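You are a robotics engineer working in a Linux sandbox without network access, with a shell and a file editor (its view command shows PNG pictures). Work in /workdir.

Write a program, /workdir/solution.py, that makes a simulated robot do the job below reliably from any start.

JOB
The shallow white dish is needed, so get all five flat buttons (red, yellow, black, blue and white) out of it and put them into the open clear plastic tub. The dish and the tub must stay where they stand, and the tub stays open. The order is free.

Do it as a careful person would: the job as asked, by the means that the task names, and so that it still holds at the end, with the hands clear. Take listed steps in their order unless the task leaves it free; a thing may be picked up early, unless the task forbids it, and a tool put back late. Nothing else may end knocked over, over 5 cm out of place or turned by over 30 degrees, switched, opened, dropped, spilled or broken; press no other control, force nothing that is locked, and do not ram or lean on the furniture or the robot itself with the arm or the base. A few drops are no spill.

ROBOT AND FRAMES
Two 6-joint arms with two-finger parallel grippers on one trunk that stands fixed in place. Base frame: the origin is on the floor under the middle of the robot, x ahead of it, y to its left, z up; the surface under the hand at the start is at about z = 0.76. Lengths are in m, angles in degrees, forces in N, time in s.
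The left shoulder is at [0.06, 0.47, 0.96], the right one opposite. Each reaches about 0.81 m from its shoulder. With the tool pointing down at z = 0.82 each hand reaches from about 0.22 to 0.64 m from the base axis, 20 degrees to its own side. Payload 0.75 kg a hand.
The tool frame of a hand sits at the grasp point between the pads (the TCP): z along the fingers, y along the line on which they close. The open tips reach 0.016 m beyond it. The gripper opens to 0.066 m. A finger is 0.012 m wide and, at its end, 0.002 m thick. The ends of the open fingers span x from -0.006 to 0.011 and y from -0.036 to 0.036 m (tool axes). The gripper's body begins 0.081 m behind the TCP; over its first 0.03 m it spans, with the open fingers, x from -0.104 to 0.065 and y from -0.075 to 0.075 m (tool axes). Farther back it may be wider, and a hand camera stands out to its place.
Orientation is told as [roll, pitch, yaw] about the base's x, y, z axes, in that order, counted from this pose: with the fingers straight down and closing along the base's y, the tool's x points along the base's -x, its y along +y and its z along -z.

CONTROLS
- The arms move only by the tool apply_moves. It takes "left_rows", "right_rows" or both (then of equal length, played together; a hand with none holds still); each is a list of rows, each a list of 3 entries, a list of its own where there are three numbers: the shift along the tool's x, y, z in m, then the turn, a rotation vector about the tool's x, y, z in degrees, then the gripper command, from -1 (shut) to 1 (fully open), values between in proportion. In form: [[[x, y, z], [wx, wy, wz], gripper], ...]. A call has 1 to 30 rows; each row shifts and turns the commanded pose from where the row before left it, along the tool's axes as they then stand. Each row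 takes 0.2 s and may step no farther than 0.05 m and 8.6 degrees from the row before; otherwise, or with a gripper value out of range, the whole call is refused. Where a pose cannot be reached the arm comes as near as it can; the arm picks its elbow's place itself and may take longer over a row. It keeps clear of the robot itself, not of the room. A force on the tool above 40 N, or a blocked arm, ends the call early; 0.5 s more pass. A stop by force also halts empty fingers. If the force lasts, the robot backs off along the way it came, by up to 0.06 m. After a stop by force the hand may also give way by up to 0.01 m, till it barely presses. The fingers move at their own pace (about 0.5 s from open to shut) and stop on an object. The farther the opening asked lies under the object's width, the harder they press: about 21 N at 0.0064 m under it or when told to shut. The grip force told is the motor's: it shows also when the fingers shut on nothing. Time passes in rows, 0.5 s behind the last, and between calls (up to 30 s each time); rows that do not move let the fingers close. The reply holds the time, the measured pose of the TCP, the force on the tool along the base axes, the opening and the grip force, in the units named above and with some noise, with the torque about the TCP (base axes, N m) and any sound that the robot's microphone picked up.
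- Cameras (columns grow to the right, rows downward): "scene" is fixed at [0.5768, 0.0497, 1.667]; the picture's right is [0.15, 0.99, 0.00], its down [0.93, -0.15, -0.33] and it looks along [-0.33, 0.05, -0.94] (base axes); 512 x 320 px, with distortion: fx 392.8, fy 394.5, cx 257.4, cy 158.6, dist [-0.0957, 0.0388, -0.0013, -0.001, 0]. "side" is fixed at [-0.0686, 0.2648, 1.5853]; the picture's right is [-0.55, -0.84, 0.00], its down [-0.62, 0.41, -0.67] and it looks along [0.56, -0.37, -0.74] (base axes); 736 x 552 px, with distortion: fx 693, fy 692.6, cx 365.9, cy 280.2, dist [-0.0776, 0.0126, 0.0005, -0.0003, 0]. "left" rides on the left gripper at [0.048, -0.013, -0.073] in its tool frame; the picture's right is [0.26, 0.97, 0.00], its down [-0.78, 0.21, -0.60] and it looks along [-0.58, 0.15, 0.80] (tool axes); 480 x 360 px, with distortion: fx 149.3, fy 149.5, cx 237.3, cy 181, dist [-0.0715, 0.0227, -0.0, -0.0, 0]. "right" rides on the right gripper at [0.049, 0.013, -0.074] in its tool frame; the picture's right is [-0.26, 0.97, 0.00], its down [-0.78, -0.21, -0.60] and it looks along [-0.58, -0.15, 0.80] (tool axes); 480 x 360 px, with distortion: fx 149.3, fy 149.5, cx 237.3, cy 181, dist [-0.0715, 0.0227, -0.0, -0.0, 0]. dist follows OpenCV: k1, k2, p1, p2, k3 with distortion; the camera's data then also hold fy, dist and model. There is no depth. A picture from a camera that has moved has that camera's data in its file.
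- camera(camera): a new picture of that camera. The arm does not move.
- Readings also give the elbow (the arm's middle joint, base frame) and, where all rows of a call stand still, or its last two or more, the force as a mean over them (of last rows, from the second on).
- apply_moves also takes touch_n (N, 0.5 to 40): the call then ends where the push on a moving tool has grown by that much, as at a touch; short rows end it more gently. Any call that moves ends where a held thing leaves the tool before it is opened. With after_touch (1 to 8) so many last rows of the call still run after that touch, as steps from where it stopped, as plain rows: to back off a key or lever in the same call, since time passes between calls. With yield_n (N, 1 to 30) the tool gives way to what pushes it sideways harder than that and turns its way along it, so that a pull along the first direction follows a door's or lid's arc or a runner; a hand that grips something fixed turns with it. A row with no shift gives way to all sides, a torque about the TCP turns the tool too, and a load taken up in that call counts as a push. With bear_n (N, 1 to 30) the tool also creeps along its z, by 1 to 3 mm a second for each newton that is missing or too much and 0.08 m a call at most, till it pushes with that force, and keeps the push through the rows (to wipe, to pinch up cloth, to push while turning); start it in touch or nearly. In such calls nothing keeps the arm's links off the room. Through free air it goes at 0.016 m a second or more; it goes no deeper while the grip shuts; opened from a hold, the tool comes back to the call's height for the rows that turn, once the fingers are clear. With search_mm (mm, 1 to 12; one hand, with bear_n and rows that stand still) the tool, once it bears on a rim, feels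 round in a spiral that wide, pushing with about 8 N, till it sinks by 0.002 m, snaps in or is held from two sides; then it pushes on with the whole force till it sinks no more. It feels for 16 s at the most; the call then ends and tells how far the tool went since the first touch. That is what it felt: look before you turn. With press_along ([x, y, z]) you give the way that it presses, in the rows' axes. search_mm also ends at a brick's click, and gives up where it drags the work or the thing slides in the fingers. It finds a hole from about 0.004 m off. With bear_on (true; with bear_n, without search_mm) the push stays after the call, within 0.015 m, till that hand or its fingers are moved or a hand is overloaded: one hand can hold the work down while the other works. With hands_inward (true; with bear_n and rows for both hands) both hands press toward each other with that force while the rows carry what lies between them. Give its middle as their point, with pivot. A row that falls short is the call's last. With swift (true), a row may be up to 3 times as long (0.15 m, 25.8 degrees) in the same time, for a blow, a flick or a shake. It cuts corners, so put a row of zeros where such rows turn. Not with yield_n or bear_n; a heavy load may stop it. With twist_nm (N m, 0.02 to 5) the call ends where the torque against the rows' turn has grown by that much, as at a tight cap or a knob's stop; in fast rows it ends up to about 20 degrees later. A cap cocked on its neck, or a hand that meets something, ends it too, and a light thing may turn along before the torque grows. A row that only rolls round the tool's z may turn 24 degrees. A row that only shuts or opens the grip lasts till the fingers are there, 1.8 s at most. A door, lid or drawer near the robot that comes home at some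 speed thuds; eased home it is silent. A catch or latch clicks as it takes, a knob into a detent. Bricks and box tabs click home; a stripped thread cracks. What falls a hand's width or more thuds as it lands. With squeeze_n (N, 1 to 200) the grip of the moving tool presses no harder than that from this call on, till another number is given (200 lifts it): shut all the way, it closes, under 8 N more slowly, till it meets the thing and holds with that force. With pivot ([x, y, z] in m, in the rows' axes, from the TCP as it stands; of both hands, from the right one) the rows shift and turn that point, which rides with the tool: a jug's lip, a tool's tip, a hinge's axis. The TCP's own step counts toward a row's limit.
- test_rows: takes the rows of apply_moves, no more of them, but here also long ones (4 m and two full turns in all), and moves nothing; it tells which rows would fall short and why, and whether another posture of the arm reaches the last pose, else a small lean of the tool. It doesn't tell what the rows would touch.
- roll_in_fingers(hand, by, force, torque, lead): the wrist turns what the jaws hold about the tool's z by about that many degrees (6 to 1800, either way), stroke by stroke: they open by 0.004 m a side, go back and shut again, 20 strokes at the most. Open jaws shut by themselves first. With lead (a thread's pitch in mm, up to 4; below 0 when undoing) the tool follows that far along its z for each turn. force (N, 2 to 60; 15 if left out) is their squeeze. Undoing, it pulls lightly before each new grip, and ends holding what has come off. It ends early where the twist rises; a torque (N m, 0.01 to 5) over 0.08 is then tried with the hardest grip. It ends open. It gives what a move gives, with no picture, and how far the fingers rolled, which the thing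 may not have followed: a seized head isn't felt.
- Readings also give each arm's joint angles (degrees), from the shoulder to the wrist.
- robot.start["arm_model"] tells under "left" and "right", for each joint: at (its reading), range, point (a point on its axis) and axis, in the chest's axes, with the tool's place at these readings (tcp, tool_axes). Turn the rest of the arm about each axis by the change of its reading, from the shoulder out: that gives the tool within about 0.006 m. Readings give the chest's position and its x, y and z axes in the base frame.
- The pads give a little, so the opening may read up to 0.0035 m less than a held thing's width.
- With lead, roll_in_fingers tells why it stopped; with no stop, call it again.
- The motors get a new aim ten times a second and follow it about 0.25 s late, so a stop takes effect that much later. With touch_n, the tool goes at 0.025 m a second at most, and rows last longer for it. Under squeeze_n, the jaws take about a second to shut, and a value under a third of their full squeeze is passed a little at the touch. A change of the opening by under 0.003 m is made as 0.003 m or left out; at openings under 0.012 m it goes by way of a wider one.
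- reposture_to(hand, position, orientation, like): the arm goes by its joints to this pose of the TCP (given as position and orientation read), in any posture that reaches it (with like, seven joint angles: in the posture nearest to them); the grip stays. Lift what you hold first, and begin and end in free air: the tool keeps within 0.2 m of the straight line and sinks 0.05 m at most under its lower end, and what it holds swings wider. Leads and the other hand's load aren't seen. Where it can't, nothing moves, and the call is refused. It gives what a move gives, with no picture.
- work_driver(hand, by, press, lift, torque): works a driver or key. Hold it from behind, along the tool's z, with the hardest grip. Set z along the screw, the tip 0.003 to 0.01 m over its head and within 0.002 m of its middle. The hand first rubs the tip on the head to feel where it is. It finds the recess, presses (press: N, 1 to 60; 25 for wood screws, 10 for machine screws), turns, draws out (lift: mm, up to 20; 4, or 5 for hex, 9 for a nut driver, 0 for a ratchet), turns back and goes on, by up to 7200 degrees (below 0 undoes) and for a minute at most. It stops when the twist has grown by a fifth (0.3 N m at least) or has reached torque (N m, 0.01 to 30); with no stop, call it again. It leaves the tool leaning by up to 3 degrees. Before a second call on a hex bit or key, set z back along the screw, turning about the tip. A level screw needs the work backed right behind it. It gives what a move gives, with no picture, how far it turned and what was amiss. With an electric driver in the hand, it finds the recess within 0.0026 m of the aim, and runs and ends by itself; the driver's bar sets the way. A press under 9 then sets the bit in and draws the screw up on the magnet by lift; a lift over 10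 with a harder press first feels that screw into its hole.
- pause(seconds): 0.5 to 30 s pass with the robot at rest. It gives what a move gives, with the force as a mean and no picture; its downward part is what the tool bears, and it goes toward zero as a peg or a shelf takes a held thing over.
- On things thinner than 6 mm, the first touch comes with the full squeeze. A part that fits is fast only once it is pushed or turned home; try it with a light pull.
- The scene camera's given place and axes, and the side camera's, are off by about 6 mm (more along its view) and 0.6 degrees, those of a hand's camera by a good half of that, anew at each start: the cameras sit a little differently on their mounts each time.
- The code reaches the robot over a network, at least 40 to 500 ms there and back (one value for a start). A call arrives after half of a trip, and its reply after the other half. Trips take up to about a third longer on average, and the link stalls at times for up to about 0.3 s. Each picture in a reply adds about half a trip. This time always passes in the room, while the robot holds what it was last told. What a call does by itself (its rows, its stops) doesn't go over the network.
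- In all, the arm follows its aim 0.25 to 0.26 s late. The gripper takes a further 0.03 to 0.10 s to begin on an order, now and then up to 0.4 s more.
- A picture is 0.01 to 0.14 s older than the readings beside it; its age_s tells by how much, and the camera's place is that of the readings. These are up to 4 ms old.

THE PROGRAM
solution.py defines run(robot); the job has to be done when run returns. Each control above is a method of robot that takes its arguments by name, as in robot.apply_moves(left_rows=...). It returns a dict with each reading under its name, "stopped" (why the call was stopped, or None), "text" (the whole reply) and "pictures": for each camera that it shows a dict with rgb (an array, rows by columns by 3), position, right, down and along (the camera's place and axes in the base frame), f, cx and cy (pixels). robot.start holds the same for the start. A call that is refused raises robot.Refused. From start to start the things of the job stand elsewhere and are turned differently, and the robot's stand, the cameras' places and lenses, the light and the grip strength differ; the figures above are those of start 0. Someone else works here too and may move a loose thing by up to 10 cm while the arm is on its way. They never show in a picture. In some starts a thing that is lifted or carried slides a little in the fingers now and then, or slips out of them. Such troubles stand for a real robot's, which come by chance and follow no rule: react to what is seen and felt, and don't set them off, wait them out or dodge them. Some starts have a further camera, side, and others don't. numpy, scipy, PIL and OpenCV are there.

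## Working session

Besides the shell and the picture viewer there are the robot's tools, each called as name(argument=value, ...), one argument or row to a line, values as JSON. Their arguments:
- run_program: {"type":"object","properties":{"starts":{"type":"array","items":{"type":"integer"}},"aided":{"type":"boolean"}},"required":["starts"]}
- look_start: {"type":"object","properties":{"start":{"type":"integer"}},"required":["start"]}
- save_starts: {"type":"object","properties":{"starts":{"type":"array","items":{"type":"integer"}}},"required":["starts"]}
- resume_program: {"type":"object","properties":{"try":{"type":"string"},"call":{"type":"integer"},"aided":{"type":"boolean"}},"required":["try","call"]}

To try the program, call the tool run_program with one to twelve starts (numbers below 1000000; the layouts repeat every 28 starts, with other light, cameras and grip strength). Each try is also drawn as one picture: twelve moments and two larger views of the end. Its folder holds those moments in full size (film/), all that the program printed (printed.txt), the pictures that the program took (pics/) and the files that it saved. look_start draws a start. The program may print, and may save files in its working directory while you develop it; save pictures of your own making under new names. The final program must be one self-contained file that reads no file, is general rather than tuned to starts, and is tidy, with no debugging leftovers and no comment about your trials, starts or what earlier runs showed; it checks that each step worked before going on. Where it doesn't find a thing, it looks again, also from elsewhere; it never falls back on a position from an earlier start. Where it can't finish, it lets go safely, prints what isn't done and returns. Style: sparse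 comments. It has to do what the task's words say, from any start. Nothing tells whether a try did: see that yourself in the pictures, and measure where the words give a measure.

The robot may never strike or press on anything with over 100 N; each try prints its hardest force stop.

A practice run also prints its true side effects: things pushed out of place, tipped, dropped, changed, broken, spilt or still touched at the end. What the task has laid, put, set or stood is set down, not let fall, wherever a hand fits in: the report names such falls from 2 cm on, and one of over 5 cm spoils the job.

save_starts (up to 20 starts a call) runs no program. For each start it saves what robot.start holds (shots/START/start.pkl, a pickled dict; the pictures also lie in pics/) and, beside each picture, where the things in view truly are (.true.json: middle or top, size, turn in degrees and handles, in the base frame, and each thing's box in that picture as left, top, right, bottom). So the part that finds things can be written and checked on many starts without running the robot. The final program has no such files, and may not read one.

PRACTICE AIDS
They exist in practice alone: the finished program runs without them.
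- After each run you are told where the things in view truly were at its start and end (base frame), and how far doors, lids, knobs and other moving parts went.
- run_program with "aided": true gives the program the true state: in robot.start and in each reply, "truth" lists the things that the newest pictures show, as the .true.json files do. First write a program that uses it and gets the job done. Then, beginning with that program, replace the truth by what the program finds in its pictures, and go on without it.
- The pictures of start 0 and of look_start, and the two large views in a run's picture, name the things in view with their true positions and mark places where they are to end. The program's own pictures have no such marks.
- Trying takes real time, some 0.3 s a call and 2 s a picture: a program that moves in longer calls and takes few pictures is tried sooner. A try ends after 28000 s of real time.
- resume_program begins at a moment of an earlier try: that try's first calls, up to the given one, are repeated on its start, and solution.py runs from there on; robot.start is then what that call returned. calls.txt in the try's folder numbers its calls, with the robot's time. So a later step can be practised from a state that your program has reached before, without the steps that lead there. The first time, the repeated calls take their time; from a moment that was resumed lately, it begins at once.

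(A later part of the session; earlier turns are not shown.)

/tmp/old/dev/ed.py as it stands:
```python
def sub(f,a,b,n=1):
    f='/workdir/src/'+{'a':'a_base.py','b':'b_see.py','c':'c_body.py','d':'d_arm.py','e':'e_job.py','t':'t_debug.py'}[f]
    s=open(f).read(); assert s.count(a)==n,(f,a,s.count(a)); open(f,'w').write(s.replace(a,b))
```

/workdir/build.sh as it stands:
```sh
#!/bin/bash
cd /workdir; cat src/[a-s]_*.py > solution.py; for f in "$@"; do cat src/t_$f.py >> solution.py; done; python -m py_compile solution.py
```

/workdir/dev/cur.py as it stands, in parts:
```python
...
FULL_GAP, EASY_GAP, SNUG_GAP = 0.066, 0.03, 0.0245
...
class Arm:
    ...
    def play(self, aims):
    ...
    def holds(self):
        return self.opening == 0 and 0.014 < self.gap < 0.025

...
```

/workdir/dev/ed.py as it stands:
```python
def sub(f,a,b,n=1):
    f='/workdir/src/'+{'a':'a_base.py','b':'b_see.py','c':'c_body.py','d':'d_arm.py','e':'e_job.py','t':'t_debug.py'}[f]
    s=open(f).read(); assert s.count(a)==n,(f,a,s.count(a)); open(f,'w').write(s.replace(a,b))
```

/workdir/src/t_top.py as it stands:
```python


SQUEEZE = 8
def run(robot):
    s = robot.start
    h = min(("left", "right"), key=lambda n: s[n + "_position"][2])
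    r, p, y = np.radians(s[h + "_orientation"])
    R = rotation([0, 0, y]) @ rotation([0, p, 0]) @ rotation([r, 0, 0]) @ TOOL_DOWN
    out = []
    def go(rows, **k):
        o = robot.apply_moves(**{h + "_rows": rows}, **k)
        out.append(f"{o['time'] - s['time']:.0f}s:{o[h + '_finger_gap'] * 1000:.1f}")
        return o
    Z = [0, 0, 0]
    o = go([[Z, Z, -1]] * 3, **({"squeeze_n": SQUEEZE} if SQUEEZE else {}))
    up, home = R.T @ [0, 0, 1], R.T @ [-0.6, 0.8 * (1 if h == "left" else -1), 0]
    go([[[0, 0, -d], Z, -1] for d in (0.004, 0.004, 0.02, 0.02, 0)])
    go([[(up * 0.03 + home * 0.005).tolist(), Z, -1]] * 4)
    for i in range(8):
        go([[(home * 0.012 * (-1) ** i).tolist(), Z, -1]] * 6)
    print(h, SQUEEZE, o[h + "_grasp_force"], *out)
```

resume_program(
  try="028_start182",
  call=81,
)

```text
start 182: the program ran to its end; ended at 162 s after 11 calls; force stops 0; side effects: button is still touched; picture: runs/040_start182/film.png
truly, at the start (base frame, m): button middle [0.43, 0.127, 0.766], turned -90.0 degrees; plastic tub middle [0.416, -0.081, 0.818], turned 164.0 degrees; button middle [0.408, 0.143, 0.766], turned -90.0 degrees; button middle [0.452, 0.143, 0.766], turned -90.0 degrees; button middle [0.416, 0.169, 0.766], turned -90.0 degrees; button middle [0.444, 0.169, 0.766], turned -90.0 degrees; button dish middle [0.43, 0.15, 0.772], turned -90.0 degrees; threaded needle middle [0.541, -0.003, 0.76], turned -9.0 degrees; sewing thread middle [0.585, -0.168, 0.76]
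truly, at the end (base frame, m): button middle [0.432, 0.124, 0.766], turned -90.0 degrees; plastic tub middle [0.416, -0.081, 0.818], turned 164.0 degrees; button middle [0.41, 0.14, 0.766], turned -91.0 degrees; button middle [0.454, 0.14, 0.766], turned -90.0 degrees; button middle [0.291, 0.008, 0.925], turned 52.0 degrees; button middle [0.446, 0.166, 0.766], turned -90.0 degrees; button dish middle [0.433, 0.146, 0.772], turned -90.0 degrees; threaded needle middle [0.541, -0.003, 0.76], turned -9.0 degrees; sewing thread middle [0.585, -0.168, 0.76]; pair of shorts middle [0.667, 0.054, 0.766], its own corners [[0.589, 0.187, 0.761], [0.575, 0.191, 0.761], [0.605, -0.171, 0.762], [0.555, -0.048, 0.762]], 56% lying open
right 8 8.4 3s:21.1 5s:20.9 6s:20.9 8s:20.9 10s:20.9 12s:20.9 14s:20.9 16s:20.9 19s:20.9 21s:20.9 23s:20.9
```

resume_program(
  try="028_start182",
  call=205,
)

```text
start 182: the program ran to its end; ended at 387 s after 11 calls; force stops 0; side effects: none; picture: runs/041_start182/film.png
truly, at the start (base frame, m): button middle [0.43, 0.127, 0.766], turned -90.0 degrees; plastic tub middle [0.416, -0.081, 0.818], turned 164.0 degrees; button middle [0.408, 0.143, 0.766], turned -90.0 degrees; button middle [0.452, 0.143, 0.766], turned -90.0 degrees; button middle [0.416, 0.169, 0.766], turned -90.0 degrees; button middle [0.444, 0.169, 0.766], turned -90.0 degrees; button dish middle [0.43, 0.15, 0.772], turned -90.0 degrees; threaded needle middle [0.541, -0.003, 0.76], turned -9.0 degrees; sewing thread middle [0.585, -0.168, 0.76]
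truly, at the end (base frame, m): button middle [0.438, 0.119, 0.766], turned -91.0 degrees; plastic tub middle [0.416, -0.081, 0.818], turned 164.0 degrees; button middle [0.347, -0.016, 0.762], turned 60.0 degrees; button middle [0.454, 0.14, 0.766], turned -90.0 degrees; button middle [0.271, -0.408, 0.762], turned -50.0 degrees; button middle [0.446, 0.165, 0.766], turned -90.0 degrees; button dish middle [0.433, 0.145, 0.772], turned -90.0 degrees; threaded needle middle [0.541, -0.003, 0.76], turned -9.0 degrees; sewing thread middle [0.585, -0.168, 0.76]; pair of shorts middle [0.667, 0.054, 0.766], its own corners [[0.589, 0.187, 0.761], [0.575, 0.191, 0.761], [0.605, -0.171, 0.762], [0.555, -0.048, 0.762]], 56% lying open
right 8 0.1 2s:0.7 4s:0.7 6s:0.7 8s:0.7 10s:0.7 12s:0.7 14s:0.7 16s:0.7 18s:0.7 20s:0.7 22s:0.7
```

```bash
cd /workdir; sed -i 's/^SQUEEZE = 8/SQUEEZE = 12/' src/t_top.py; ./build.sh top
```

```text
(no output)
```

resume_program(
  try="028_start182",
  call=81,
)

```text
start 182: the program ran to its end; ended at 161 s after 11 calls; force stops 0; side effects: none; picture: runs/042_start182/film.png
truly, at the start (base frame, m): button middle [0.43, 0.127, 0.766], turned -90.0 degrees; plastic tub middle [0.416, -0.081, 0.818], turned 164.0 degrees; button middle [0.408, 0.143, 0.766], turned -90.0 degrees; button middle [0.452, 0.143, 0.766], turned -90.0 degrees; button middle [0.416, 0.169, 0.766], turned -90.0 degrees; button middle [0.444, 0.169, 0.766], turned -90.0 degrees; button dish middle [0.43, 0.15, 0.772], turned -90.0 degrees; threaded needle middle [0.541, -0.003, 0.76], turned -9.0 degrees; sewing thread middle [0.585, -0.168, 0.76]
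truly, at the end (base frame, m): button middle [0.432, 0.124, 0.766], turned -90.0 degrees; plastic tub middle [0.416, -0.081, 0.818], turned 164.0 degrees; button middle [0.41, 0.14, 0.766], turned -91.0 degrees; button middle [0.454, 0.14, 0.766], turned -90.0 degrees; button middle [0.286, -0.005, 0.762], turned 57.0 degrees; button middle [0.446, 0.166, 0.766], turned -90.0 degrees; button dish middle [0.433, 0.146, 0.772], turned -90.0 degrees; threaded needle middle [0.541, -0.003, 0.76], turned -9.0 degrees; sewing thread middle [0.585, -0.168, 0.76]; pair of shorts middle [0.667, 0.054, 0.766], its own corners [[0.589, 0.187, 0.761], [0.575, 0.191, 0.761], [0.605, -0.171, 0.762], [0.555, -0.048, 0.762]], 56% lying open
right 12 10.6 2s:20.9 4s:21.4 6s:20.9 8s:20.9 10s:20.9 12s:20.9 14s:20.9 16s:0.0 18s:0.0 20s:0.0 22s:0.0
```

resume_program(
  try="032_start205",
  call=279,
)

```text
start 205: the program ran to its end; ended at 457 s after 11 calls; force stops 0; side effects: button is still touched; picture: runs/043_start205/film.png
truly, at the start (base frame, m): button middle [0.43, 0.027, 0.766], turned -90.0 degrees; plastic tub middle [0.442, -0.102, 0.818], turned -52.0 degrees; button middle [0.408, 0.043, 0.766], turned -90.0 degrees; button middle [0.452, 0.043, 0.766], turned -90.0 degrees; button middle [0.416, 0.069, 0.766], turned -90.0 degrees; button middle [0.444, 0.069, 0.766], turned -90.0 degrees; button dish middle [0.43, 0.05, 0.772], turned -90.0 degrees; threaded needle middle [0.54, -0.103, 0.76], turned -9.0 degrees; sewing thread middle [0.585, -0.268, 0.76]
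truly, at the end (base frame, m): button middle [0.417, 0.061, 0.925], turned -89.0 degrees; plastic tub middle [0.441, -0.103, 0.818], turned -52.0 degrees; button middle [0.452, -0.088, 0.773], turned 175.0 degrees; button middle [0.455, -0.095, 0.777], turned 116.0 degrees; button middle [0.454, -0.094, 0.766], turned -144.0 degrees; button dish middle [0.43, 0.044, 0.772], turned -90.0 degrees; threaded needle middle [0.54, -0.103, 0.76], turned -9.0 degrees; pair of shorts middle [0.667, -0.046, 0.766], its own corners [[0.589, 0.087, 0.761], [0.575, 0.091, 0.761], [0.605, -0.271, 0.762], [0.555, -0.148, 0.762]], 56% lying open; wrist strap middle [0.576, -0.43, 0.762]; sewing thread middle [0.585, -0.268, 0.76]; charging cable plug middle [0.625, -0.448, 0.763], turned -54.0 degrees
left 12 9.9 2s:20.6 3s:20.3 5s:20.3 7s:20.3 9s:20.6 10s:20.6 12s:20.6 14s:20.6 16s:20.6 18s:20.6 20s:20.6
```

```bash
cd /workdir; sed -i 's/^SQUEEZE = 12/SQUEEZE = 8/; s/for i in range(8)/for i in range(22)/; s/    go(\[\[(up \* 0.03 + home \* 0.005).tolist(), Z, -1\]\] \* 4)/    o = go([[(up * 0.03 + home * 0.005).tolist(), Z, -1]] * 4, squeeze_n=4)/' src/t_top.py; tail -9 src/t_top.py; ./build.sh top
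```

```text
        return o
    Z = [0, 0, 0]
    o = go([[Z, Z, -1]] * 3, **({"squeeze_n": SQUEEZE} if SQUEEZE else {}))
    up, home = R.T @ [0, 0, 1], R.T @ [-0.6, 0.8 * (1 if h == "left" else -1), 0]
    go([[[0, 0, -d], Z, -1] for d in (0.004, 0.004, 0.02, 0.02, 0)])
    o = go([[(up * 0.03 + home * 0.005).tolist(), Z, -1]] * 4, squeeze_n=4)
    for i in range(22):
        go([[(home * 0.012 * (-1) ** i).tolist(), Z, -1]] * 6)
    print(h, SQUEEZE, o[h + "_grasp_force"], *out)
```

resume_program(
  try="028_start182",
  call=81,
)

```text
start 182: the program ran to its end; ended at 190 s after 25 calls; force stops 0; side effects: button is still touched; picture: runs/044_start182/film.png
truly, at the start (base frame, m): button middle [0.43, 0.127, 0.766], turned -90.0 degrees; plastic tub middle [0.416, -0.081, 0.818], turned 164.0 degrees; button middle [0.408, 0.143, 0.766], turned -90.0 degrees; button middle [0.452, 0.143, 0.766], turned -90.0 degrees; button middle [0.416, 0.169, 0.766], turned -90.0 degrees; button middle [0.444, 0.169, 0.766], turned -90.0 degrees; button dish middle [0.43, 0.15, 0.772], turned -90.0 degrees; threaded needle middle [0.541, -0.003, 0.76], turned -9.0 degrees; sewing thread middle [0.585, -0.168, 0.76]
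truly, at the end (base frame, m): button middle [0.432, 0.124, 0.766], turned -90.0 degrees; plastic tub middle [0.416, -0.081, 0.818], turned 164.0 degrees; button middle [0.41, 0.14, 0.766], turned -91.0 degrees; button middle [0.454, 0.14, 0.766], turned -90.0 degrees; button middle [0.291, 0.008, 0.925], turned 52.0 degrees; button middle [0.446, 0.166, 0.766], turned -90.0 degrees; button dish middle [0.433, 0.146, 0.772], turned -90.0 degrees; threaded needle middle [0.541, -0.003, 0.76], turned -9.0 degrees; sewing thread middle [0.585, -0.168, 0.76]; pair of shorts middle [0.667, 0.054, 0.766], its own corners [[0.589, 0.187, 0.761], [0.575, 0.191, 0.761], [0.605, -0.171, 0.762], [0.555, -0.048, 0.762]], 56% lying open
right 8 3.9 3s:21.1 5s:20.9 6s:21.2 8s:21.2 10s:21.2 12s:21.2 14s:21.2 16s:21.2 18s:21.2 20s:21.2 22s:21.2 25s:21.2 27s:21.2 29s:21.2 31s:21.2 33s:21.2 35s:21.2 37s:21.2 39s:21.2 41s:21.2 43s:21.2 45s:21.2 47s:21.2 49s:21.2 51s:21.2
```

resume_program(
  try="032_start205",
  call=279,
)

```text
start 205: the program ran to its end; ended at 483 s after 25 calls; force stops 0; side effects: button is still touched; picture: runs/045_start205/film.png
truly, at the start (base frame, m): button middle [0.43, 0.027, 0.766], turned -90.0 degrees; plastic tub middle [0.442, -0.102, 0.818], turned -52.0 degrees; button middle [0.408, 0.043, 0.766], turned -90.0 degrees; button middle [0.452, 0.043, 0.766], turned -90.0 degrees; button middle [0.416, 0.069, 0.766], turned -90.0 degrees; button middle [0.444, 0.069, 0.766], turned -90.0 degrees; button dish middle [0.43, 0.05, 0.772], turned -90.0 degrees; threaded needle middle [0.54, -0.103, 0.76], turned -9.0 degrees; sewing thread middle [0.585, -0.268, 0.76]
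truly, at the end (base frame, m): button middle [0.418, 0.062, 0.924], turned -94.0 degrees; plastic tub middle [0.441, -0.103, 0.818], turned -52.0 degrees; button middle [0.452, -0.088, 0.773], turned 175.0 degrees; button middle [0.455, -0.095, 0.777], turned 116.0 degrees; button middle [0.454, -0.094, 0.766], turned -144.0 degrees; button dish middle [0.43, 0.044, 0.772], turned -90.0 degrees; threaded needle middle [0.54, -0.103, 0.76], turned -9.0 degrees; pair of shorts middle [0.667, -0.046, 0.766], its own corners [[0.589, 0.087, 0.761], [0.575, 0.091, 0.761], [0.605, -0.271, 0.762], [0.555, -0.148, 0.762]], 56% lying open; wrist strap middle [0.576, -0.43, 0.762]; sewing thread middle [0.585, -0.268, 0.76]; charging cable plug middle [0.625, -0.448, 0.763], turned -54.0 degrees
left 8 1.8 2s:20.6 4s:20.6 5s:20.3 7s:20.3 9s:20.3 11s:20.3 13s:20.3 14s:20.3 16s:20.3 18s:20.3 20s:20.3 22s:20.3 24s:20.3 26s:20.3 28s:20.3 30s:20.3 31s:20.3 33s:20.3 35s:20.3 37s:20.3 39s:20.3 41s:20.3 43s:20.3 45s:20.3 46s:20.3
```

```bash
cd /workdir/dev; mv ../src/t_top.py wave_top.py; python - <<'E'
from ed import sub
sub('a','''REACH, ROLL_LIMIT =''','''# A button is held by its thin rim only, so a hard squeeze slowly wrings it out of the fingertips.
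GRASP_SQUEEZE, CARRY_SQUEEZE = 8, 5
REACH, ROLL_LIMIT =''')
sub('d','''        self.opening, self.load = FULL_GAP, None
''','''        self.opening, self.squeeze, self.load = FULL_GAP, GRASP_SQUEEZE, None
''')
sub('d','''rows[first:first + 30]})''','''rows[first:first + 30]}, squeeze_n=self.squeeze)''')
sub('d','''        self.opening = opening
        return self.play([self.aim] * 3)
''','''        self.opening, self.squeeze = opening, GRASP_SQUEEZE
        self.play([self.aim] * 3)
        if self.holds():
            self.squeeze = CARRY_SQUEEZE
''')
sub('e','0.001 < arm.gap < 0.006','0.002 < arm.gap < 0.006')
E
cd ..; grep -n 'grip(' src/[a-s]_*.py; ./build.sh debug
```

```text
src/d_arm.py:159:    def grip(self, opening):
src/e_job.py:249:        arm.grip(0)
src/e_job.py:255:            arm.grip(opening)
src/e_job.py:286:            arm.grip(EASY_GAP)
src/e_job.py:314:            arm.grip(EASY_GAP)
src/e_job.py:370:                arm.grip(EASY_GAP)
```

run_program(
  starts=[205,182,212,148,115,162,208,9,19,14],
  aided=true,
)

```text
start 205: the program ran to its end; ended at 524 s after 318 calls; force stops 0; side effects: none; picture: runs/046_start205/film.png
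truly, at the start (base frame, m): button middle [0.43, 0.027, 0.766], turned -90.0 degrees; plastic tub middle [0.442, -0.102, 0.818], turned -52.0 degrees; button middle [0.408, 0.043, 0.766], turned -90.0 degrees; button middle [0.452, 0.043, 0.766], turned -90.0 degrees; button middle [0.416, 0.069, 0.766], turned -90.0 degrees; button middle [0.444, 0.069, 0.766], turned -90.0 degrees; button dish middle [0.43, 0.05, 0.772], turned -90.0 degrees; threaded needle middle [0.54, -0.103, 0.76], turned -9.0 degrees; sewing thread middle [0.585, -0.268, 0.76]
truly, at the end (base frame, m): button middle [0.46, -0.092, 0.78], turned 54.0 degrees; plastic tub middle [0.442, -0.101, 0.818], turned -52.0 degrees; button middle [0.457, -0.094, 0.773], turned -179.0 degrees; button middle [0.455, -0.089, 0.777], turned 64.0 degrees; button middle [0.453, -0.094, 0.769], turned 58.0 degrees; button middle [0.455, -0.094, 0.766], turned -155.0 degrees; wrist strap middle [0.576, -0.43, 0.762]; sewing thread middle [0.585, -0.268, 0.76]; charging cable plug middle [0.625, -0.448, 0.763], turned -54.0 degrees
All buttons are in the tub.

start 182: the program ran to its end; ended at 686 s after 364 calls; force stops 0; side effects: none; picture: runs/046_start182/film.png
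truly, at the start (base frame, m): button middle [0.43, 0.127, 0.766], turned -90.0 degrees; plastic tub middle [0.416, -0.081, 0.818], turned 164.0 degrees; button middle [0.408, 0.143, 0.766], turned -90.0 degrees; button middle [0.452, 0.143, 0.766], turned -90.0 degrees; button middle [0.416, 0.169, 0.766], turned -90.0 degrees; button middle [0.444, 0.169, 0.766], turned -90.0 degrees; button dish middle [0.43, 0.15, 0.772], turned -90.0 degrees; threaded needle middle [0.541, -0.003, 0.76], turned -9.0 degrees; sewing thread middle [0.585, -0.168, 0.76]
truly, at the end (base frame, m): button middle [0.418, -0.085, 0.768], turned 111.0 degrees; plastic tub middle [0.416, -0.081, 0.818], turned 164.0 degrees; button middle [0.422, -0.062, 0.769], turned 80.0 degrees; button middle [0.422, -0.064, 0.773], turned -115.0 degrees; button middle [0.42, -0.064, 0.766], turned 0.0 degrees; button middle [0.421, -0.066, 0.777], turned 180.0 degrees; button dish middle [0.435, 0.142, 0.772], turned -89.0 degrees; wrist strap middle [0.576, -0.33, 0.762]; charging cable plug middle [0.625, -0.348, 0.763], turned -54.0 degrees; power bank middle [0.661, -0.415, 0.772], turned -101.0 degrees
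Move cut short: stopped in row 6 (right hand): the held thing left the tool.
Move cut short: stopped in row 6 (left hand): the held thing left the tool.
Move cut short: stopped in row 11 (left hand): the held thing left the tool.
Move cut short: stopped in row 19 (left hand): the held thing left the tool.
All buttons are in the tub.

start 212: the program ran to its end; ended at 494 s after 302 calls; force stops 0; side effects: none; picture: runs/046_start212/film.png
truly, at the start (base frame, m): button middle [0.38, 0.077, 0.766], turned -90.0 degrees; plastic tub middle [0.366, -0.107, 0.818], turned 92.0 degrees; button middle [0.358, 0.093, 0.766], turned -90.0 degrees; button middle [0.402, 0.093, 0.766], turned -90.0 degrees; button middle [0.366, 0.119, 0.766], turned -90.0 degrees; button middle [0.394, 0.119, 0.766], turned -90.0 degrees; button dish middle [0.38, 0.1, 0.772], turned -90.0 degrees; sewing thread middle [0.535, -0.218, 0.76]
truly, at the end (base frame, m): button middle [0.382, -0.106, 0.773], turned 53.0 degrees; plastic tub middle [0.366, -0.107, 0.818], turned 92.0 degrees; button middle [0.402, -0.118, 0.766], turned 38.0 degrees; button middle [0.386, -0.104, 0.777], turned -21.0 degrees; button middle [0.379, -0.11, 0.769], turned 157.0 degrees; button middle [0.381, -0.108, 0.766], turned 27.0 degrees; wrist strap middle [0.526, -0.38, 0.762]; charging cable plug middle [0.575, -0.398, 0.763], turned -54.0 degrees; button dish middle [0.386, 0.101, 0.772], turned -90.0 degrees; sewing thread middle [0.535, -0.218, 0.76]; power bank middle [0.611, -0.465, 0.772], turned -101.0 degrees
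Move cut short: stopped in row 11 (left hand): the held thing left the tool.
All buttons are in the tub.

start 148: the program ran to its end; ended at 225 s after 137 calls; force stops 0; side effects: none; picture: runs/046_start148/film.png
truly, at the start (base frame, m): button middle [0.38, -0.023, 0.766], turned -90.0 degrees; plastic tub middle [0.414, -0.219, 0.818], turned -81.0 degrees; button middle [0.358, -0.007, 0.766], turned -90.0 degrees; button middle [0.402, -0.007, 0.766], turned -90.0 degrees; button middle [0.366, 0.019, 0.766], turned -90.0 degrees; button middle [0.394, 0.019, 0.766], turned -90.0 degrees; button dish middle [0.38, 0.0, 0.772], turned -90.0 degrees; sewing thread middle [0.535, -0.318, 0.76]; pair of shorts middle [0.617, -0.096, 0.766], its own corners [[0.539, 0.037, 0.761], [0.525, 0.041, 0.761], [0.555, -0.321, 0.762], [0.505, -0.198, 0.762]], 56% lying open
truly, at the end (base frame, m): button middle [0.429, -0.218, 0.769], turned -146.0 degrees; plastic tub middle [0.414, -0.219, 0.818], turned -81.0 degrees; button middle [0.426, -0.218, 0.766], turned 165.0 degrees; button middle [0.429, -0.215, 0.773], turned 139.0 degrees; button middle [0.428, -0.218, 0.78], turned 161.0 degrees; button middle [0.428, -0.217, 0.777], turned -109.0 degrees; wrist strap middle [0.526, -0.48, 0.762]; sewing thread middle [0.535, -0.318, 0.76]; charging cable plug middle [0.575, -0.498, 0.763], turned -54.0 degrees; power bank middle [0.611, -0.565, 0.772], turned -101.0 degrees; handwritten list middle [0.644, 0.427, 0.76], its own corners [[0.517, 0.441, 0.76], [0.588, 0.312, 0.76], [0.772, 0.412, 0.76], [0.701, 0.542, 0.76]], 100% lying open
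Move cut short: stopped in row 9 (right hand): the held thing left the tool.
All buttons are in the tub.

start 115: the program ran to its end; ended at 407 s after 232 calls; force stops 0; side effects: none; picture: runs/046_start115/film.png
truly, at the start (base frame, m): button middle [0.38, -0.023, 0.766], turned -90.0 degrees; plastic tub middle [0.318, -0.183, 0.818], turned -14.0 degrees; button middle [0.358, -0.007, 0.766], turned -90.0 degrees; button middle [0.402, -0.007, 0.766], turned -90.0 degrees; button middle [0.366, 0.019, 0.766], turned -90.0 degrees; button middle [0.394, 0.019, 0.766], turned -90.0 degrees; button dish middle [0.38, 0.0, 0.772], turned -90.0 degrees; threaded needle middle [0.49, -0.153, 0.76], turned -9.0 degrees; sewing thread middle [0.535, -0.318, 0.76]; pair of shorts middle [0.617, -0.096, 0.766], its own corners [[0.539, 0.037, 0.761], [0.525, 0.041, 0.761], [0.555, -0.321, 0.762], [0.505, -0.198, 0.762]], 56% lying open
truly, at the end (base frame, m): button middle [0.321, -0.171, 0.773], turned -79.0 degrees; plastic tub middle [0.319, -0.182, 0.818], turned -14.0 degrees; button middle [0.321, -0.169, 0.769], turned -2.0 degrees; button middle [0.313, -0.192, 0.766], turned 138.0 degrees; button middle [0.32, -0.17, 0.766], turned -51.0 degrees; button middle [0.323, -0.17, 0.777], turned 129.0 degrees; wrist strap middle [0.526, -0.48, 0.762]; sewing thread middle [0.535, -0.318, 0.76]; charging cable plug middle [0.575, -0.498, 0.763], turned -54.0 degrees; threaded needle middle [0.49, -0.153, 0.76], turned -9.0 degrees; power bank middle [0.611, -0.565, 0.772], turned -101.0 degrees; handwritten list middle [0.644, 0.427, 0.76], its own corners [[0.517, 0.441, 0.76], [0.588, 0.312, 0.76], [0.772, 0.412, 0.76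], [0.701, 0.542, 0.76]], 100% lying open
Move cut short: stopped in row 5 (right hand): the held thing left the tool.
Move cut short: stopped in row 15 (right hand): the held thing left the tool.
All buttons are in the tub.

start 162: the program ran to its end; ended at 468 s after 213 calls; force stops 0; side effects: none; picture: runs/046_start162/film.png
truly, at the start (base frame, m): button middle [0.38, 0.127, 0.766], turned -90.0 degrees; plastic tub middle [0.356, -0.131, 0.818], turned 60.0 degrees; button middle [0.358, 0.143, 0.766], turned -90.0 degrees; button middle [0.402, 0.143, 0.766], turned -90.0 degrees; button middle [0.366, 0.169, 0.766], turned -90.0 degrees; button middle [0.394, 0.169, 0.766], turned -90.0 degrees; button dish middle [0.38, 0.15, 0.772], turned -90.0 degrees; threaded needle middle [0.491, -0.003, 0.76], turned -9.0 degrees; sewing thread middle [0.535, -0.168, 0.76]
truly, at the end (base frame, m): button middle [0.319, -0.102, 0.768], turned 119.0 degrees; plastic tub middle [0.322, -0.09, 0.818], turned 60.0 degrees; button middle [0.337, -0.104, 0.766], turned -15.0 degrees; button middle [0.328, -0.092, 0.773], turned 4.0 degrees; button middle [0.327, -0.079, 0.766], turned 37.0 degrees; button middle [0.332, -0.083, 0.769], turned 87.0 degrees; wrist strap middle [0.526, -0.33, 0.762]; button dish middle [0.387, 0.149, 0.772], turned -91.0 degrees; charging cable plug middle [0.575, -0.348, 0.763], turned -54.0 degrees; power bank middle [0.611, -0.415, 0.772], turned -101.0 degrees; sewing thread middle [0.535, -0.168, 0.76]
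Move cut short: stopped in row 9 (left hand): the held thing left the tool.
All buttons are in the tub.

start 208: the program ran to its end; ended at 255 s after 151 calls; force stops 0; side effects: none; picture: runs/046_start208/film.png
truly, at the start (base frame, m): button middle [0.38, 0.077, 0.766], turned -90.0 degrees; plastic tub middle [0.325, -0.09, 0.818], turned 141.0 degrees; button middle [0.358, 0.093, 0.766], turned -90.0 degrees; button middle [0.402, 0.093, 0.766], turned -90.0 degrees; button middle [0.366, 0.119, 0.766], turned -90.0 degrees; button middle [0.394, 0.119, 0.766], turned -90.0 degrees; button dish middle [0.38, 0.1, 0.772], turned -90.0 degrees; sewing thread middle [0.535, -0.218, 0.76]
truly, at the end (base frame, m): button middle [0.324, -0.085, 0.773], turned 125.0 degrees; plastic tub middle [0.325, -0.09, 0.818], turned 141.0 degrees; button middle [0.321, -0.088, 0.766], turned 117.0 degrees; button middle [0.32, -0.091, 0.769], turned 52.0 degrees; button middle [0.333, -0.115, 0.766], turned -80.0 degrees; button middle [0.329, -0.07, 0.768], turned 168.0 degrees; wrist strap middle [0.526, -0.38, 0.762]; charging cable plug middle [0.575, -0.398, 0.763], turned -54.0 degrees; button dish middle [0.379, 0.102, 0.772], turned -90.0 degrees; sewing thread middle [0.535, -0.218, 0.76]; power bank middle [0.611, -0.465, 0.772], turned -101.0 degrees
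All buttons are in the tub.

start 9: the program ran to its end; ended at 587 s after 341 calls; force stops 0; side effects: none; picture: runs/046_start9/film.png
truly, at the start (base frame, m): button middle [0.43, 0.027, 0.766], turned -90.0 degrees; plastic tub middle [0.442, -0.102, 0.818], turned -52.0 degrees; button middle [0.408, 0.043, 0.766], turned -90.0 degrees; button middle [0.452, 0.043, 0.766], turned -90.0 degrees; button middle [0.416, 0.069, 0.766], turned -90.0 degrees; button middle [0.444, 0.069, 0.766], turned -90.0 degrees; button dish middle [0.43, 0.05, 0.772], turned -90.0 degrees
truly, at the end (base frame, m): button middle [0.454, -0.095, 0.78], turned 40.0 degrees; plastic tub middle [0.443, -0.101, 0.818], turned -52.0 degrees; button middle [0.455, -0.092, 0.769], turned 172.0 degrees; button middle [0.457, -0.093, 0.777], turned 116.0 degrees; button middle [0.457, -0.092, 0.766], turned 134.0 degrees; button middle [0.458, -0.092, 0.773], turned 111.0 degrees; wrist strap middle [0.576, -0.43, 0.762]; sewing thread middle [0.585, -0.268, 0.76]; charging cable plug middle [0.625, -0.448, 0.763], turned -54.0 degrees; button dish middle [0.431, 0.046, 0.772], turned -90.0 degrees
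Move cut short: stopped in row 8 (right hand): the held thing left the tool.
All buttons are in the tub.

start 19: the program crashed; ended at 114 s after 69 calls; force stops 0; side effects: none; picture: runs/046_start19/film.png
truly, at the start (base frame, m): button middle [0.48, 0.177, 0.766], turned -90.0 degrees; plastic tub middle [0.454, -0.102, 0.818], turned -57.0 degrees; button middle [0.458, 0.193, 0.766], turned -90.0 degrees; button middle [0.502, 0.193, 0.766], turned -90.0 degrees; button middle [0.466, 0.219, 0.766], turned -90.0 degrees; button middle [0.494, 0.219, 0.766], turned -90.0 degrees; button dish middle [0.48, 0.2, 0.772], turned -90.0 degrees
truly, at the end (base frame, m): button middle [0.484, 0.173, 0.766], turned -90.0 degrees; plastic tub middle [0.377, -0.061, 0.818], turned -57.0 degrees; button middle [0.462, 0.189, 0.766], turned -90.0 degrees; button middle [0.506, 0.189, 0.766], turned -90.0 degrees; button middle [0.35, 0.054, 0.762], turned -150.0 degrees; button middle [0.498, 0.215, 0.766], turned -90.0 degrees; button dish middle [0.485, 0.195, 0.772], turned -90.0 degrees; pair of shorts middle [0.717, 0.104, 0.766], its own corners [[0.639, 0.237, 0.761], [0.625, 0.241, 0.761], [0.655, -0.121, 0.762], [0.605, 0.003, 0.762]], 56% lying open; sewing thread middle [0.635, -0.118, 0.76]
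d: row 6 steps farther than a row can; nothing moved
A move was refused: row 6 steps farther than a row can; nothing moved
A move was refused: row 6 steps farther than a row can; nothing moved
A move was refused: row 6 steps farther than a row can; nothing moved
A move was refused: row 6 steps farther than a row can; nothing moved
A move was refused: row 6 steps farther than a row can; nothing moved
A move was refused: row 6 steps farther than a row can; nothing moved
A move was refused: row 6 steps farther than a row can; nothing moved
A move was refused: row 6 steps farther than a row can; nothing moved
A move was refused: row 6 steps farther than a row can; nothing moved
Traceback (most recent call last):
  File "solution.py", line 1140, in run
    _run(_Robot(robot))
    ~~~~^^^^^^^^^^^^^^^
  File "solution.py", line 1093, in run
    Job(robot).run()
    ~~~~~~~~~~~~~~^^
  File "solution.py", line 1089, in run
    self.finish()
    ~~~~~~~~~~~^^
  File "solution.py", line 1076, in finish
    self.park()
    ~~~~~~~~~^^
  File "solution.py", line 735, in park
    if arm is working or norm(arm.position - goal[:3, 3]) < 0.04 or arm.travel(goal):
                                                                    ~~~~~~~~~~^^^^^^
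  File "solution.py", line 634, in travel
    if not self.move(*way, opening=opening):
           ~~~~~~~~~^^^^^^^^^^^^^^^^^^^^^^^
  File "solution.py", line 1104, in inner
    r = fn(self, *a, **k)
  File "solution.py", line 578, in move
    if not self.play(aims + aims[-1:]):
           ~~~~~~~~~^^^^^^^^^^^^^^^^^^
  File "solution.py", line 1104, in inner
    r = fn(self, *a, **k)
  File "solution.py", line 599, in play
    reply = self.robot.apply_moves(**{f"{self.name}_rows": rows[first:first + 30]}, squeeze_n=self.squeeze)
  File "solution.py", line 1119, in apply_moves
    o = s.r.apply_moves(**k); _T['t'] = o['time']; _T['n'] = _T.get('n', 0) + 1; _T['o'] = o; [_p(f"[{_T['t']:.0f} c{_T['n']}] ==== SHORT", v) for q, v in o.items() if 'out of reach' in q]; return o
Refused: row 6 steps farther than a row can; nothing moved

start 14: the program ran to its end; ended at 567 s after 329 calls; force stops 0; side effects: none; picture: runs/046_start14/film.png
truly, at the start (base frame, m): button middle [0.43, 0.127, 0.766], turned -90.0 degrees; plastic tub middle [0.416, -0.081, 0.818], turned 164.0 degrees; button middle [0.408, 0.143, 0.766], turned -90.0 degrees; button middle [0.452, 0.143, 0.766], turned -90.0 degrees; button middle [0.416, 0.169, 0.766], turned -90.0 degrees; button middle [0.444, 0.169, 0.766], turned -90.0 degrees; button dish middle [0.43, 0.15, 0.772], turned -90.0 degrees; sewing thread middle [0.585, -0.168, 0.76]
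truly, at the end (base frame, m): button middle [0.434, -0.136, 0.769], turned -43.0 degrees; plastic tub middle [0.424, -0.145, 0.818], turned 166.0 degrees; button middle [0.424, -0.116, 0.768], turned -135.0 degrees; button middle [0.424, -0.125, 0.774], turned -111.0 degrees; button middle [0.429, -0.134, 0.766], turned 45.0 degrees; button middle [0.435, -0.136, 0.775], turned -34.0 degrees; button dish middle [0.436, 0.145, 0.772], turned -89.0 degrees; wrist strap middle [0.576, -0.33, 0.762]; charging cable plug middle [0.625, -0.348, 0.763], turned -54.0 degrees; power bank middle [0.661, -0.415, 0.772], turned -101.0 degrees
All buttons are in the tub.
```

```bash
cd /workdir; ls; ls src dev | head -120; wc -l src/*; tail -60 runs/046_start19/log.txt
```

```text
__pycache__
build.sh
dev
pics
runs
shots
solution.py
src
src_v1
src_v2
src_v3
src_v4
src_v5
src_v6
start0
dev:
a.py
b.txt
ba.py
cands.pkl
cur.py
data.py
e1.py
e2.py
e3.py
e4.py
e5.py
e6.py
e7.py
e8.py
ed.py
f.sh
final_a.py
final_b.py
foot_top.py
geo.py
lag.py
lib.py
obs004_0.pkl
obs004_1.pkl
obs004_19.pkl
obs004_8.pkl
pnp.py
sheet0.png
sheet1.png
summ.py
summ.sh
t1.py
t10.py
t11.py
t12.py
t13.py
t14.py
t15.py
t16.py
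t17.py
t18.py
t19.pkl
t19.py
t2.py
t20.py
t21.py
t22.py
t23.pkl
t23.py
t24.py
t25.py
t26.py
t27.py
t28.py
t29.py
t3.py
t30.py
t31.py
t32.py
t33.py
t34.py
t35.py
t36.py
t37.py
t38.py
t39.py
t4.py
t5.py
t6.py
t7.py
t8.py
t9.py
v.png
v2.png
wave_top.py
z.png
z2.png

src:
a_base.py
b_see.py
c_body.py
d_arm.py
e_job.py
t_collect.py
t_debug.py
t_fric.py
  102 src/a_base.py
  243 src/b_see.py
  114 src/c_body.py
  246 src/d_arm.py
  388 src/e_job.py
   43 src/t_collect.py
   49 src/t_debug.py
   38 src/t_fric.py
 1223 total
[39 c17] move l to [464.8, 214.3, 825.0] yaw 38 lean 0 err [0.8, -2.2, -1.2] rot [0.2, -0.2, -0.2] gap 34.1 F [5.0, -2.1, 5.2]  
[39 c18] shot 5
[39 c18] calibrate l n23 j [-0.0, -0.2, -0.2, 1.2, -0.1, -2.7] s [-4.9, -2.8, 1.0, -1.3, -3.7, -0.9] [0.2, -0.1, 0.1] rms 0.31
[39 c18] look white[487.1, 213.4]0.64 blue[461.7, 214.1]0.95 yellow[474.7, 172.6]0.96 red[453.5, 188.7]0.96
[39 c19] check_tub past the arm [448.1, -104.8] 0.82 0.983 
[43 c20] move l to [465.0, 214.1, 793.0] yaw 38 lean 0 err [-1.2, 0.8, 0.5] rot [-0.2, 0.1, 0.2] gap 34.1 F [3.5, -3.3, 5.4]  
[43 c21] shot 6
[43 c21] calibrate l n26 j [-0.0, -0.2, -0.2, 1.2, -0.1, -2.7] s [-5.0, -2.7, 1.0, -1.3, -3.6, -0.9] [0.2, -0.1, 0.1] rms 0.31
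[43 c21] look white[487.6, 213.3]0.56 yellow[474.5, 172.2]0.94 blue[461.8, 214.1]0.95 red[454.0, 188.7]0.97
[46 c22] move l to [465.0, 214.0, 789.0] yaw 38 lean 0 err [-0.3, 2.3, -0.2] rot [-0.0, 0.3, 0.2] gap 34.1 F [-14.5, 8.8, 3.6]  
[47 c23] move l to [465.0, 214.0, 789.0] yaw 38 lean 0 err [0.3, -0.7, -0.4] rot [0.1, 0.0, -0.2] gap 34.1 F [-11.8, 7.9, 3.5]  
[48 c24] move l to [465.2, 213.3, 784.5] yaw 37 lean 0 err [0.8, -1.3, 0.6] rot [-0.1, -0.3, 0.0] gap 34.1 F [1.0, 0.6, 5.0]  
[49 c25] play 1 z [465.4, 212.1, 783.1]
[50 c26] play 1 z [465.4, 212.0, 783.0]
[51 c27] play 1 z [465.6, 211.9, 783.0]
[52 c28] play 1 z [465.9, 211.7, 782.9]
[53 c29] play 1 z [466.1, 211.4, 783.0]
[53 c29] touch_down ==== True lean 0 gap 34 at [1.1, -2.6, 3.0] F [-4.6, 2.1, 8.3]
[56 c30] grip l gap 20.9 at [466.2, 211.9, 783.0] 8.1 F [5.9, -2.6, 8.8] 
[57 c31] move l to [466.2, 211.9, 825.0] yaw 37 lean 0 err [-1.5, 0.4, -2.9] rot [0.2, 0.4, 0.0] gap 21.1 F [-2.5, 0.8, -8.3]  
[57 c31] calibrate l n26 j [-0.0, -0.1, -0.1, 1.2, -0.1, -2.7] s [-3.7, -3.0, -0.1, -1.3, -3.6, -2.8] [0.2, -0.1, 0.1] rms 0.31
[57 c31] pick ==== left ('blue',) -> True tub [448.1, -104.8] 0.79 0.983 done [] lying ['black', 'red', 'white', 'yellow'] holds True
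[63 c32] move l to [348.3, 49.0, 825.0] yaw -22 lean 0 err [1.9, 1.1, -1.5] rot [0.3, -0.3, 0.1] gap 21.1 F [-12.2, 18.3, 1.6]  
[64 c33] move l to [348.3, 49.0, 821.0] yaw -22 lean 0 err [0.3, -0.2, -0.5] rot [-0.2, -0.0, -0.3] gap 21.1 F [3.1, -4.5, 5.3]  
[67 c34] move l to [348.3, 49.0, 785.0] yaw -22 lean 0 err [-0.6, 0.7, 0.4] rot [0.2, 0.3, 0.1] gap 21.1 F [3.1, -4.4, 4.7]  
[68 c35] move l to [347.7, 49.7, 778.5] yaw -22 lean 0 err [-0.2, 0.1, -0.6] rot [0.1, 0.1, 0.0] gap 21.1 F [0.5, -1.8, 4.6]  
[69 c36] play 1 z [347.5, 49.7, 776.8]
[70 c37] play 1 z [347.5, 49.7, 775.9]
[71 c38] play 1 z [347.5, 49.7, 775.9]
[72 c39] play 1 z [347.5, 49.7, 775.9]
[73 c40] play 1 z [347.5, 49.7, 775.9]
[73 c40] touch_down ==== True lean 0 gap 21 at [-0.8, 0.7, -0.1] F [5.6, -9.5, 8.3]
[75 c41] grip l gap 30.1 at [347.3, 49.4, 776.0] 0.1 F [-1.6, 0.7, -0.5] 
[77 c42] move l to [347.3, 49.4, 825.0] yaw -22 lean 0 err [-1.0, 1.1, -3.5] rot [0.3, -0.1, -0.0] gap 30.1 F [-2.6, 2.8, -7.9]  
[77 c43] ==== TRUE button dish [485.0, 195.0, 772.0] -90.0 0
[77 c43] shot 7
[77 c43] look blue[345.6, 51.4]0.97
[77 c43] set_down ==== left (array([0.346, 0.05 ]),) -> None tub [448.1, -104.8] 0.79 0.983 done [] lying ['black', 'blue', 'red', 'white', 'yellow'] holds False
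[81 c44] move l to [280.0, 400.0, 1000.0] yaw 0 lean 0 err [-1.7, -0.3, 1.7] rot [-0.7, -0.5, -0.1] gap 30.1 F [10.0, -3.6, 2.1]  
[81 c45] survey True dish [479.3, 189.8] tub [448.0, -104.7] 0.81 cpu 16 wall 127
[90 c46] move r to [345.6, 51.4, 927.0] yaw 61 lean 12 err [-1.3, 1.5, 2.9] rot [-0.1, -0.6, -0.3] gap 31.5 F [-12.1, -23.1, -3.2]  
[90 c47] ==== TRUE plastic tub [377.0, -61.0, 818.0] -57.0 0
[90 c47] shot 8
[90 c47] look blue[338.5, 51.4]0.94
[94 c48] move r to [319.3, 65.8, 927.0] yaw 1 lean 13 err [-0.1, -1.1, -3.2] rot [-0.4, -0.1, 0.4] gap 31.5 F [-2.7, -6.5, -6.4]  
[94 c49] shot 9
[94 c49] look blue[336.1, 49.7]0.94
[98 c50] move r to [371.9, 37.0, 927.0] yaw 121 lean 13 err [-1.7, 2.8, 0.8] rot [0.4, 0.0, -0.0] gap 31.5 F [-8.7, -10.7, -1.0]  
[98 c51] shot 10
[98 c51] look blue[341.1, 55.3]0.97
[102 c52] move r to [345.6, 51.4, 927.0] yaw 61 lean 12 err [0.9, -1.1, 3.0] rot [0.0, 0.1, 0.0] gap 31.5 F [-5.0, -9.4, -3.1]  
[102 c53] shot 11
[102 c53] look blue[339.3, 51.5]0.94
[102 c53] calibrate r n3 j [0.0, 0.0, 0.0, -1.9, -0.2, -2.6] s [0.0, -0.0, -0.2, -1.0, 1.1, 0.2] [-0.1, -0.1, -0.1] rms 0.26
[105 c54] move r to [448.0, -104.7, 927.0] yaw 43 lean 0 err [1.8, 3.2, -5.1] rot [0.1, 0.3, 0.0] gap 31.5 F [-8.1, -6.0, -2.5]  
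[105 c55] shot 12
[105 c55] look 
[109 c56] move r to [479.3, 189.8, 927.0] yaw 58 lean 45 err [-1.6, 1.3, 10.4] rot [38.4, -24.1, 0.5] gap 31.5 F [-13.9, -23.4, 5.4]  
[109 c57] shot 13
[109 c57] look 
```

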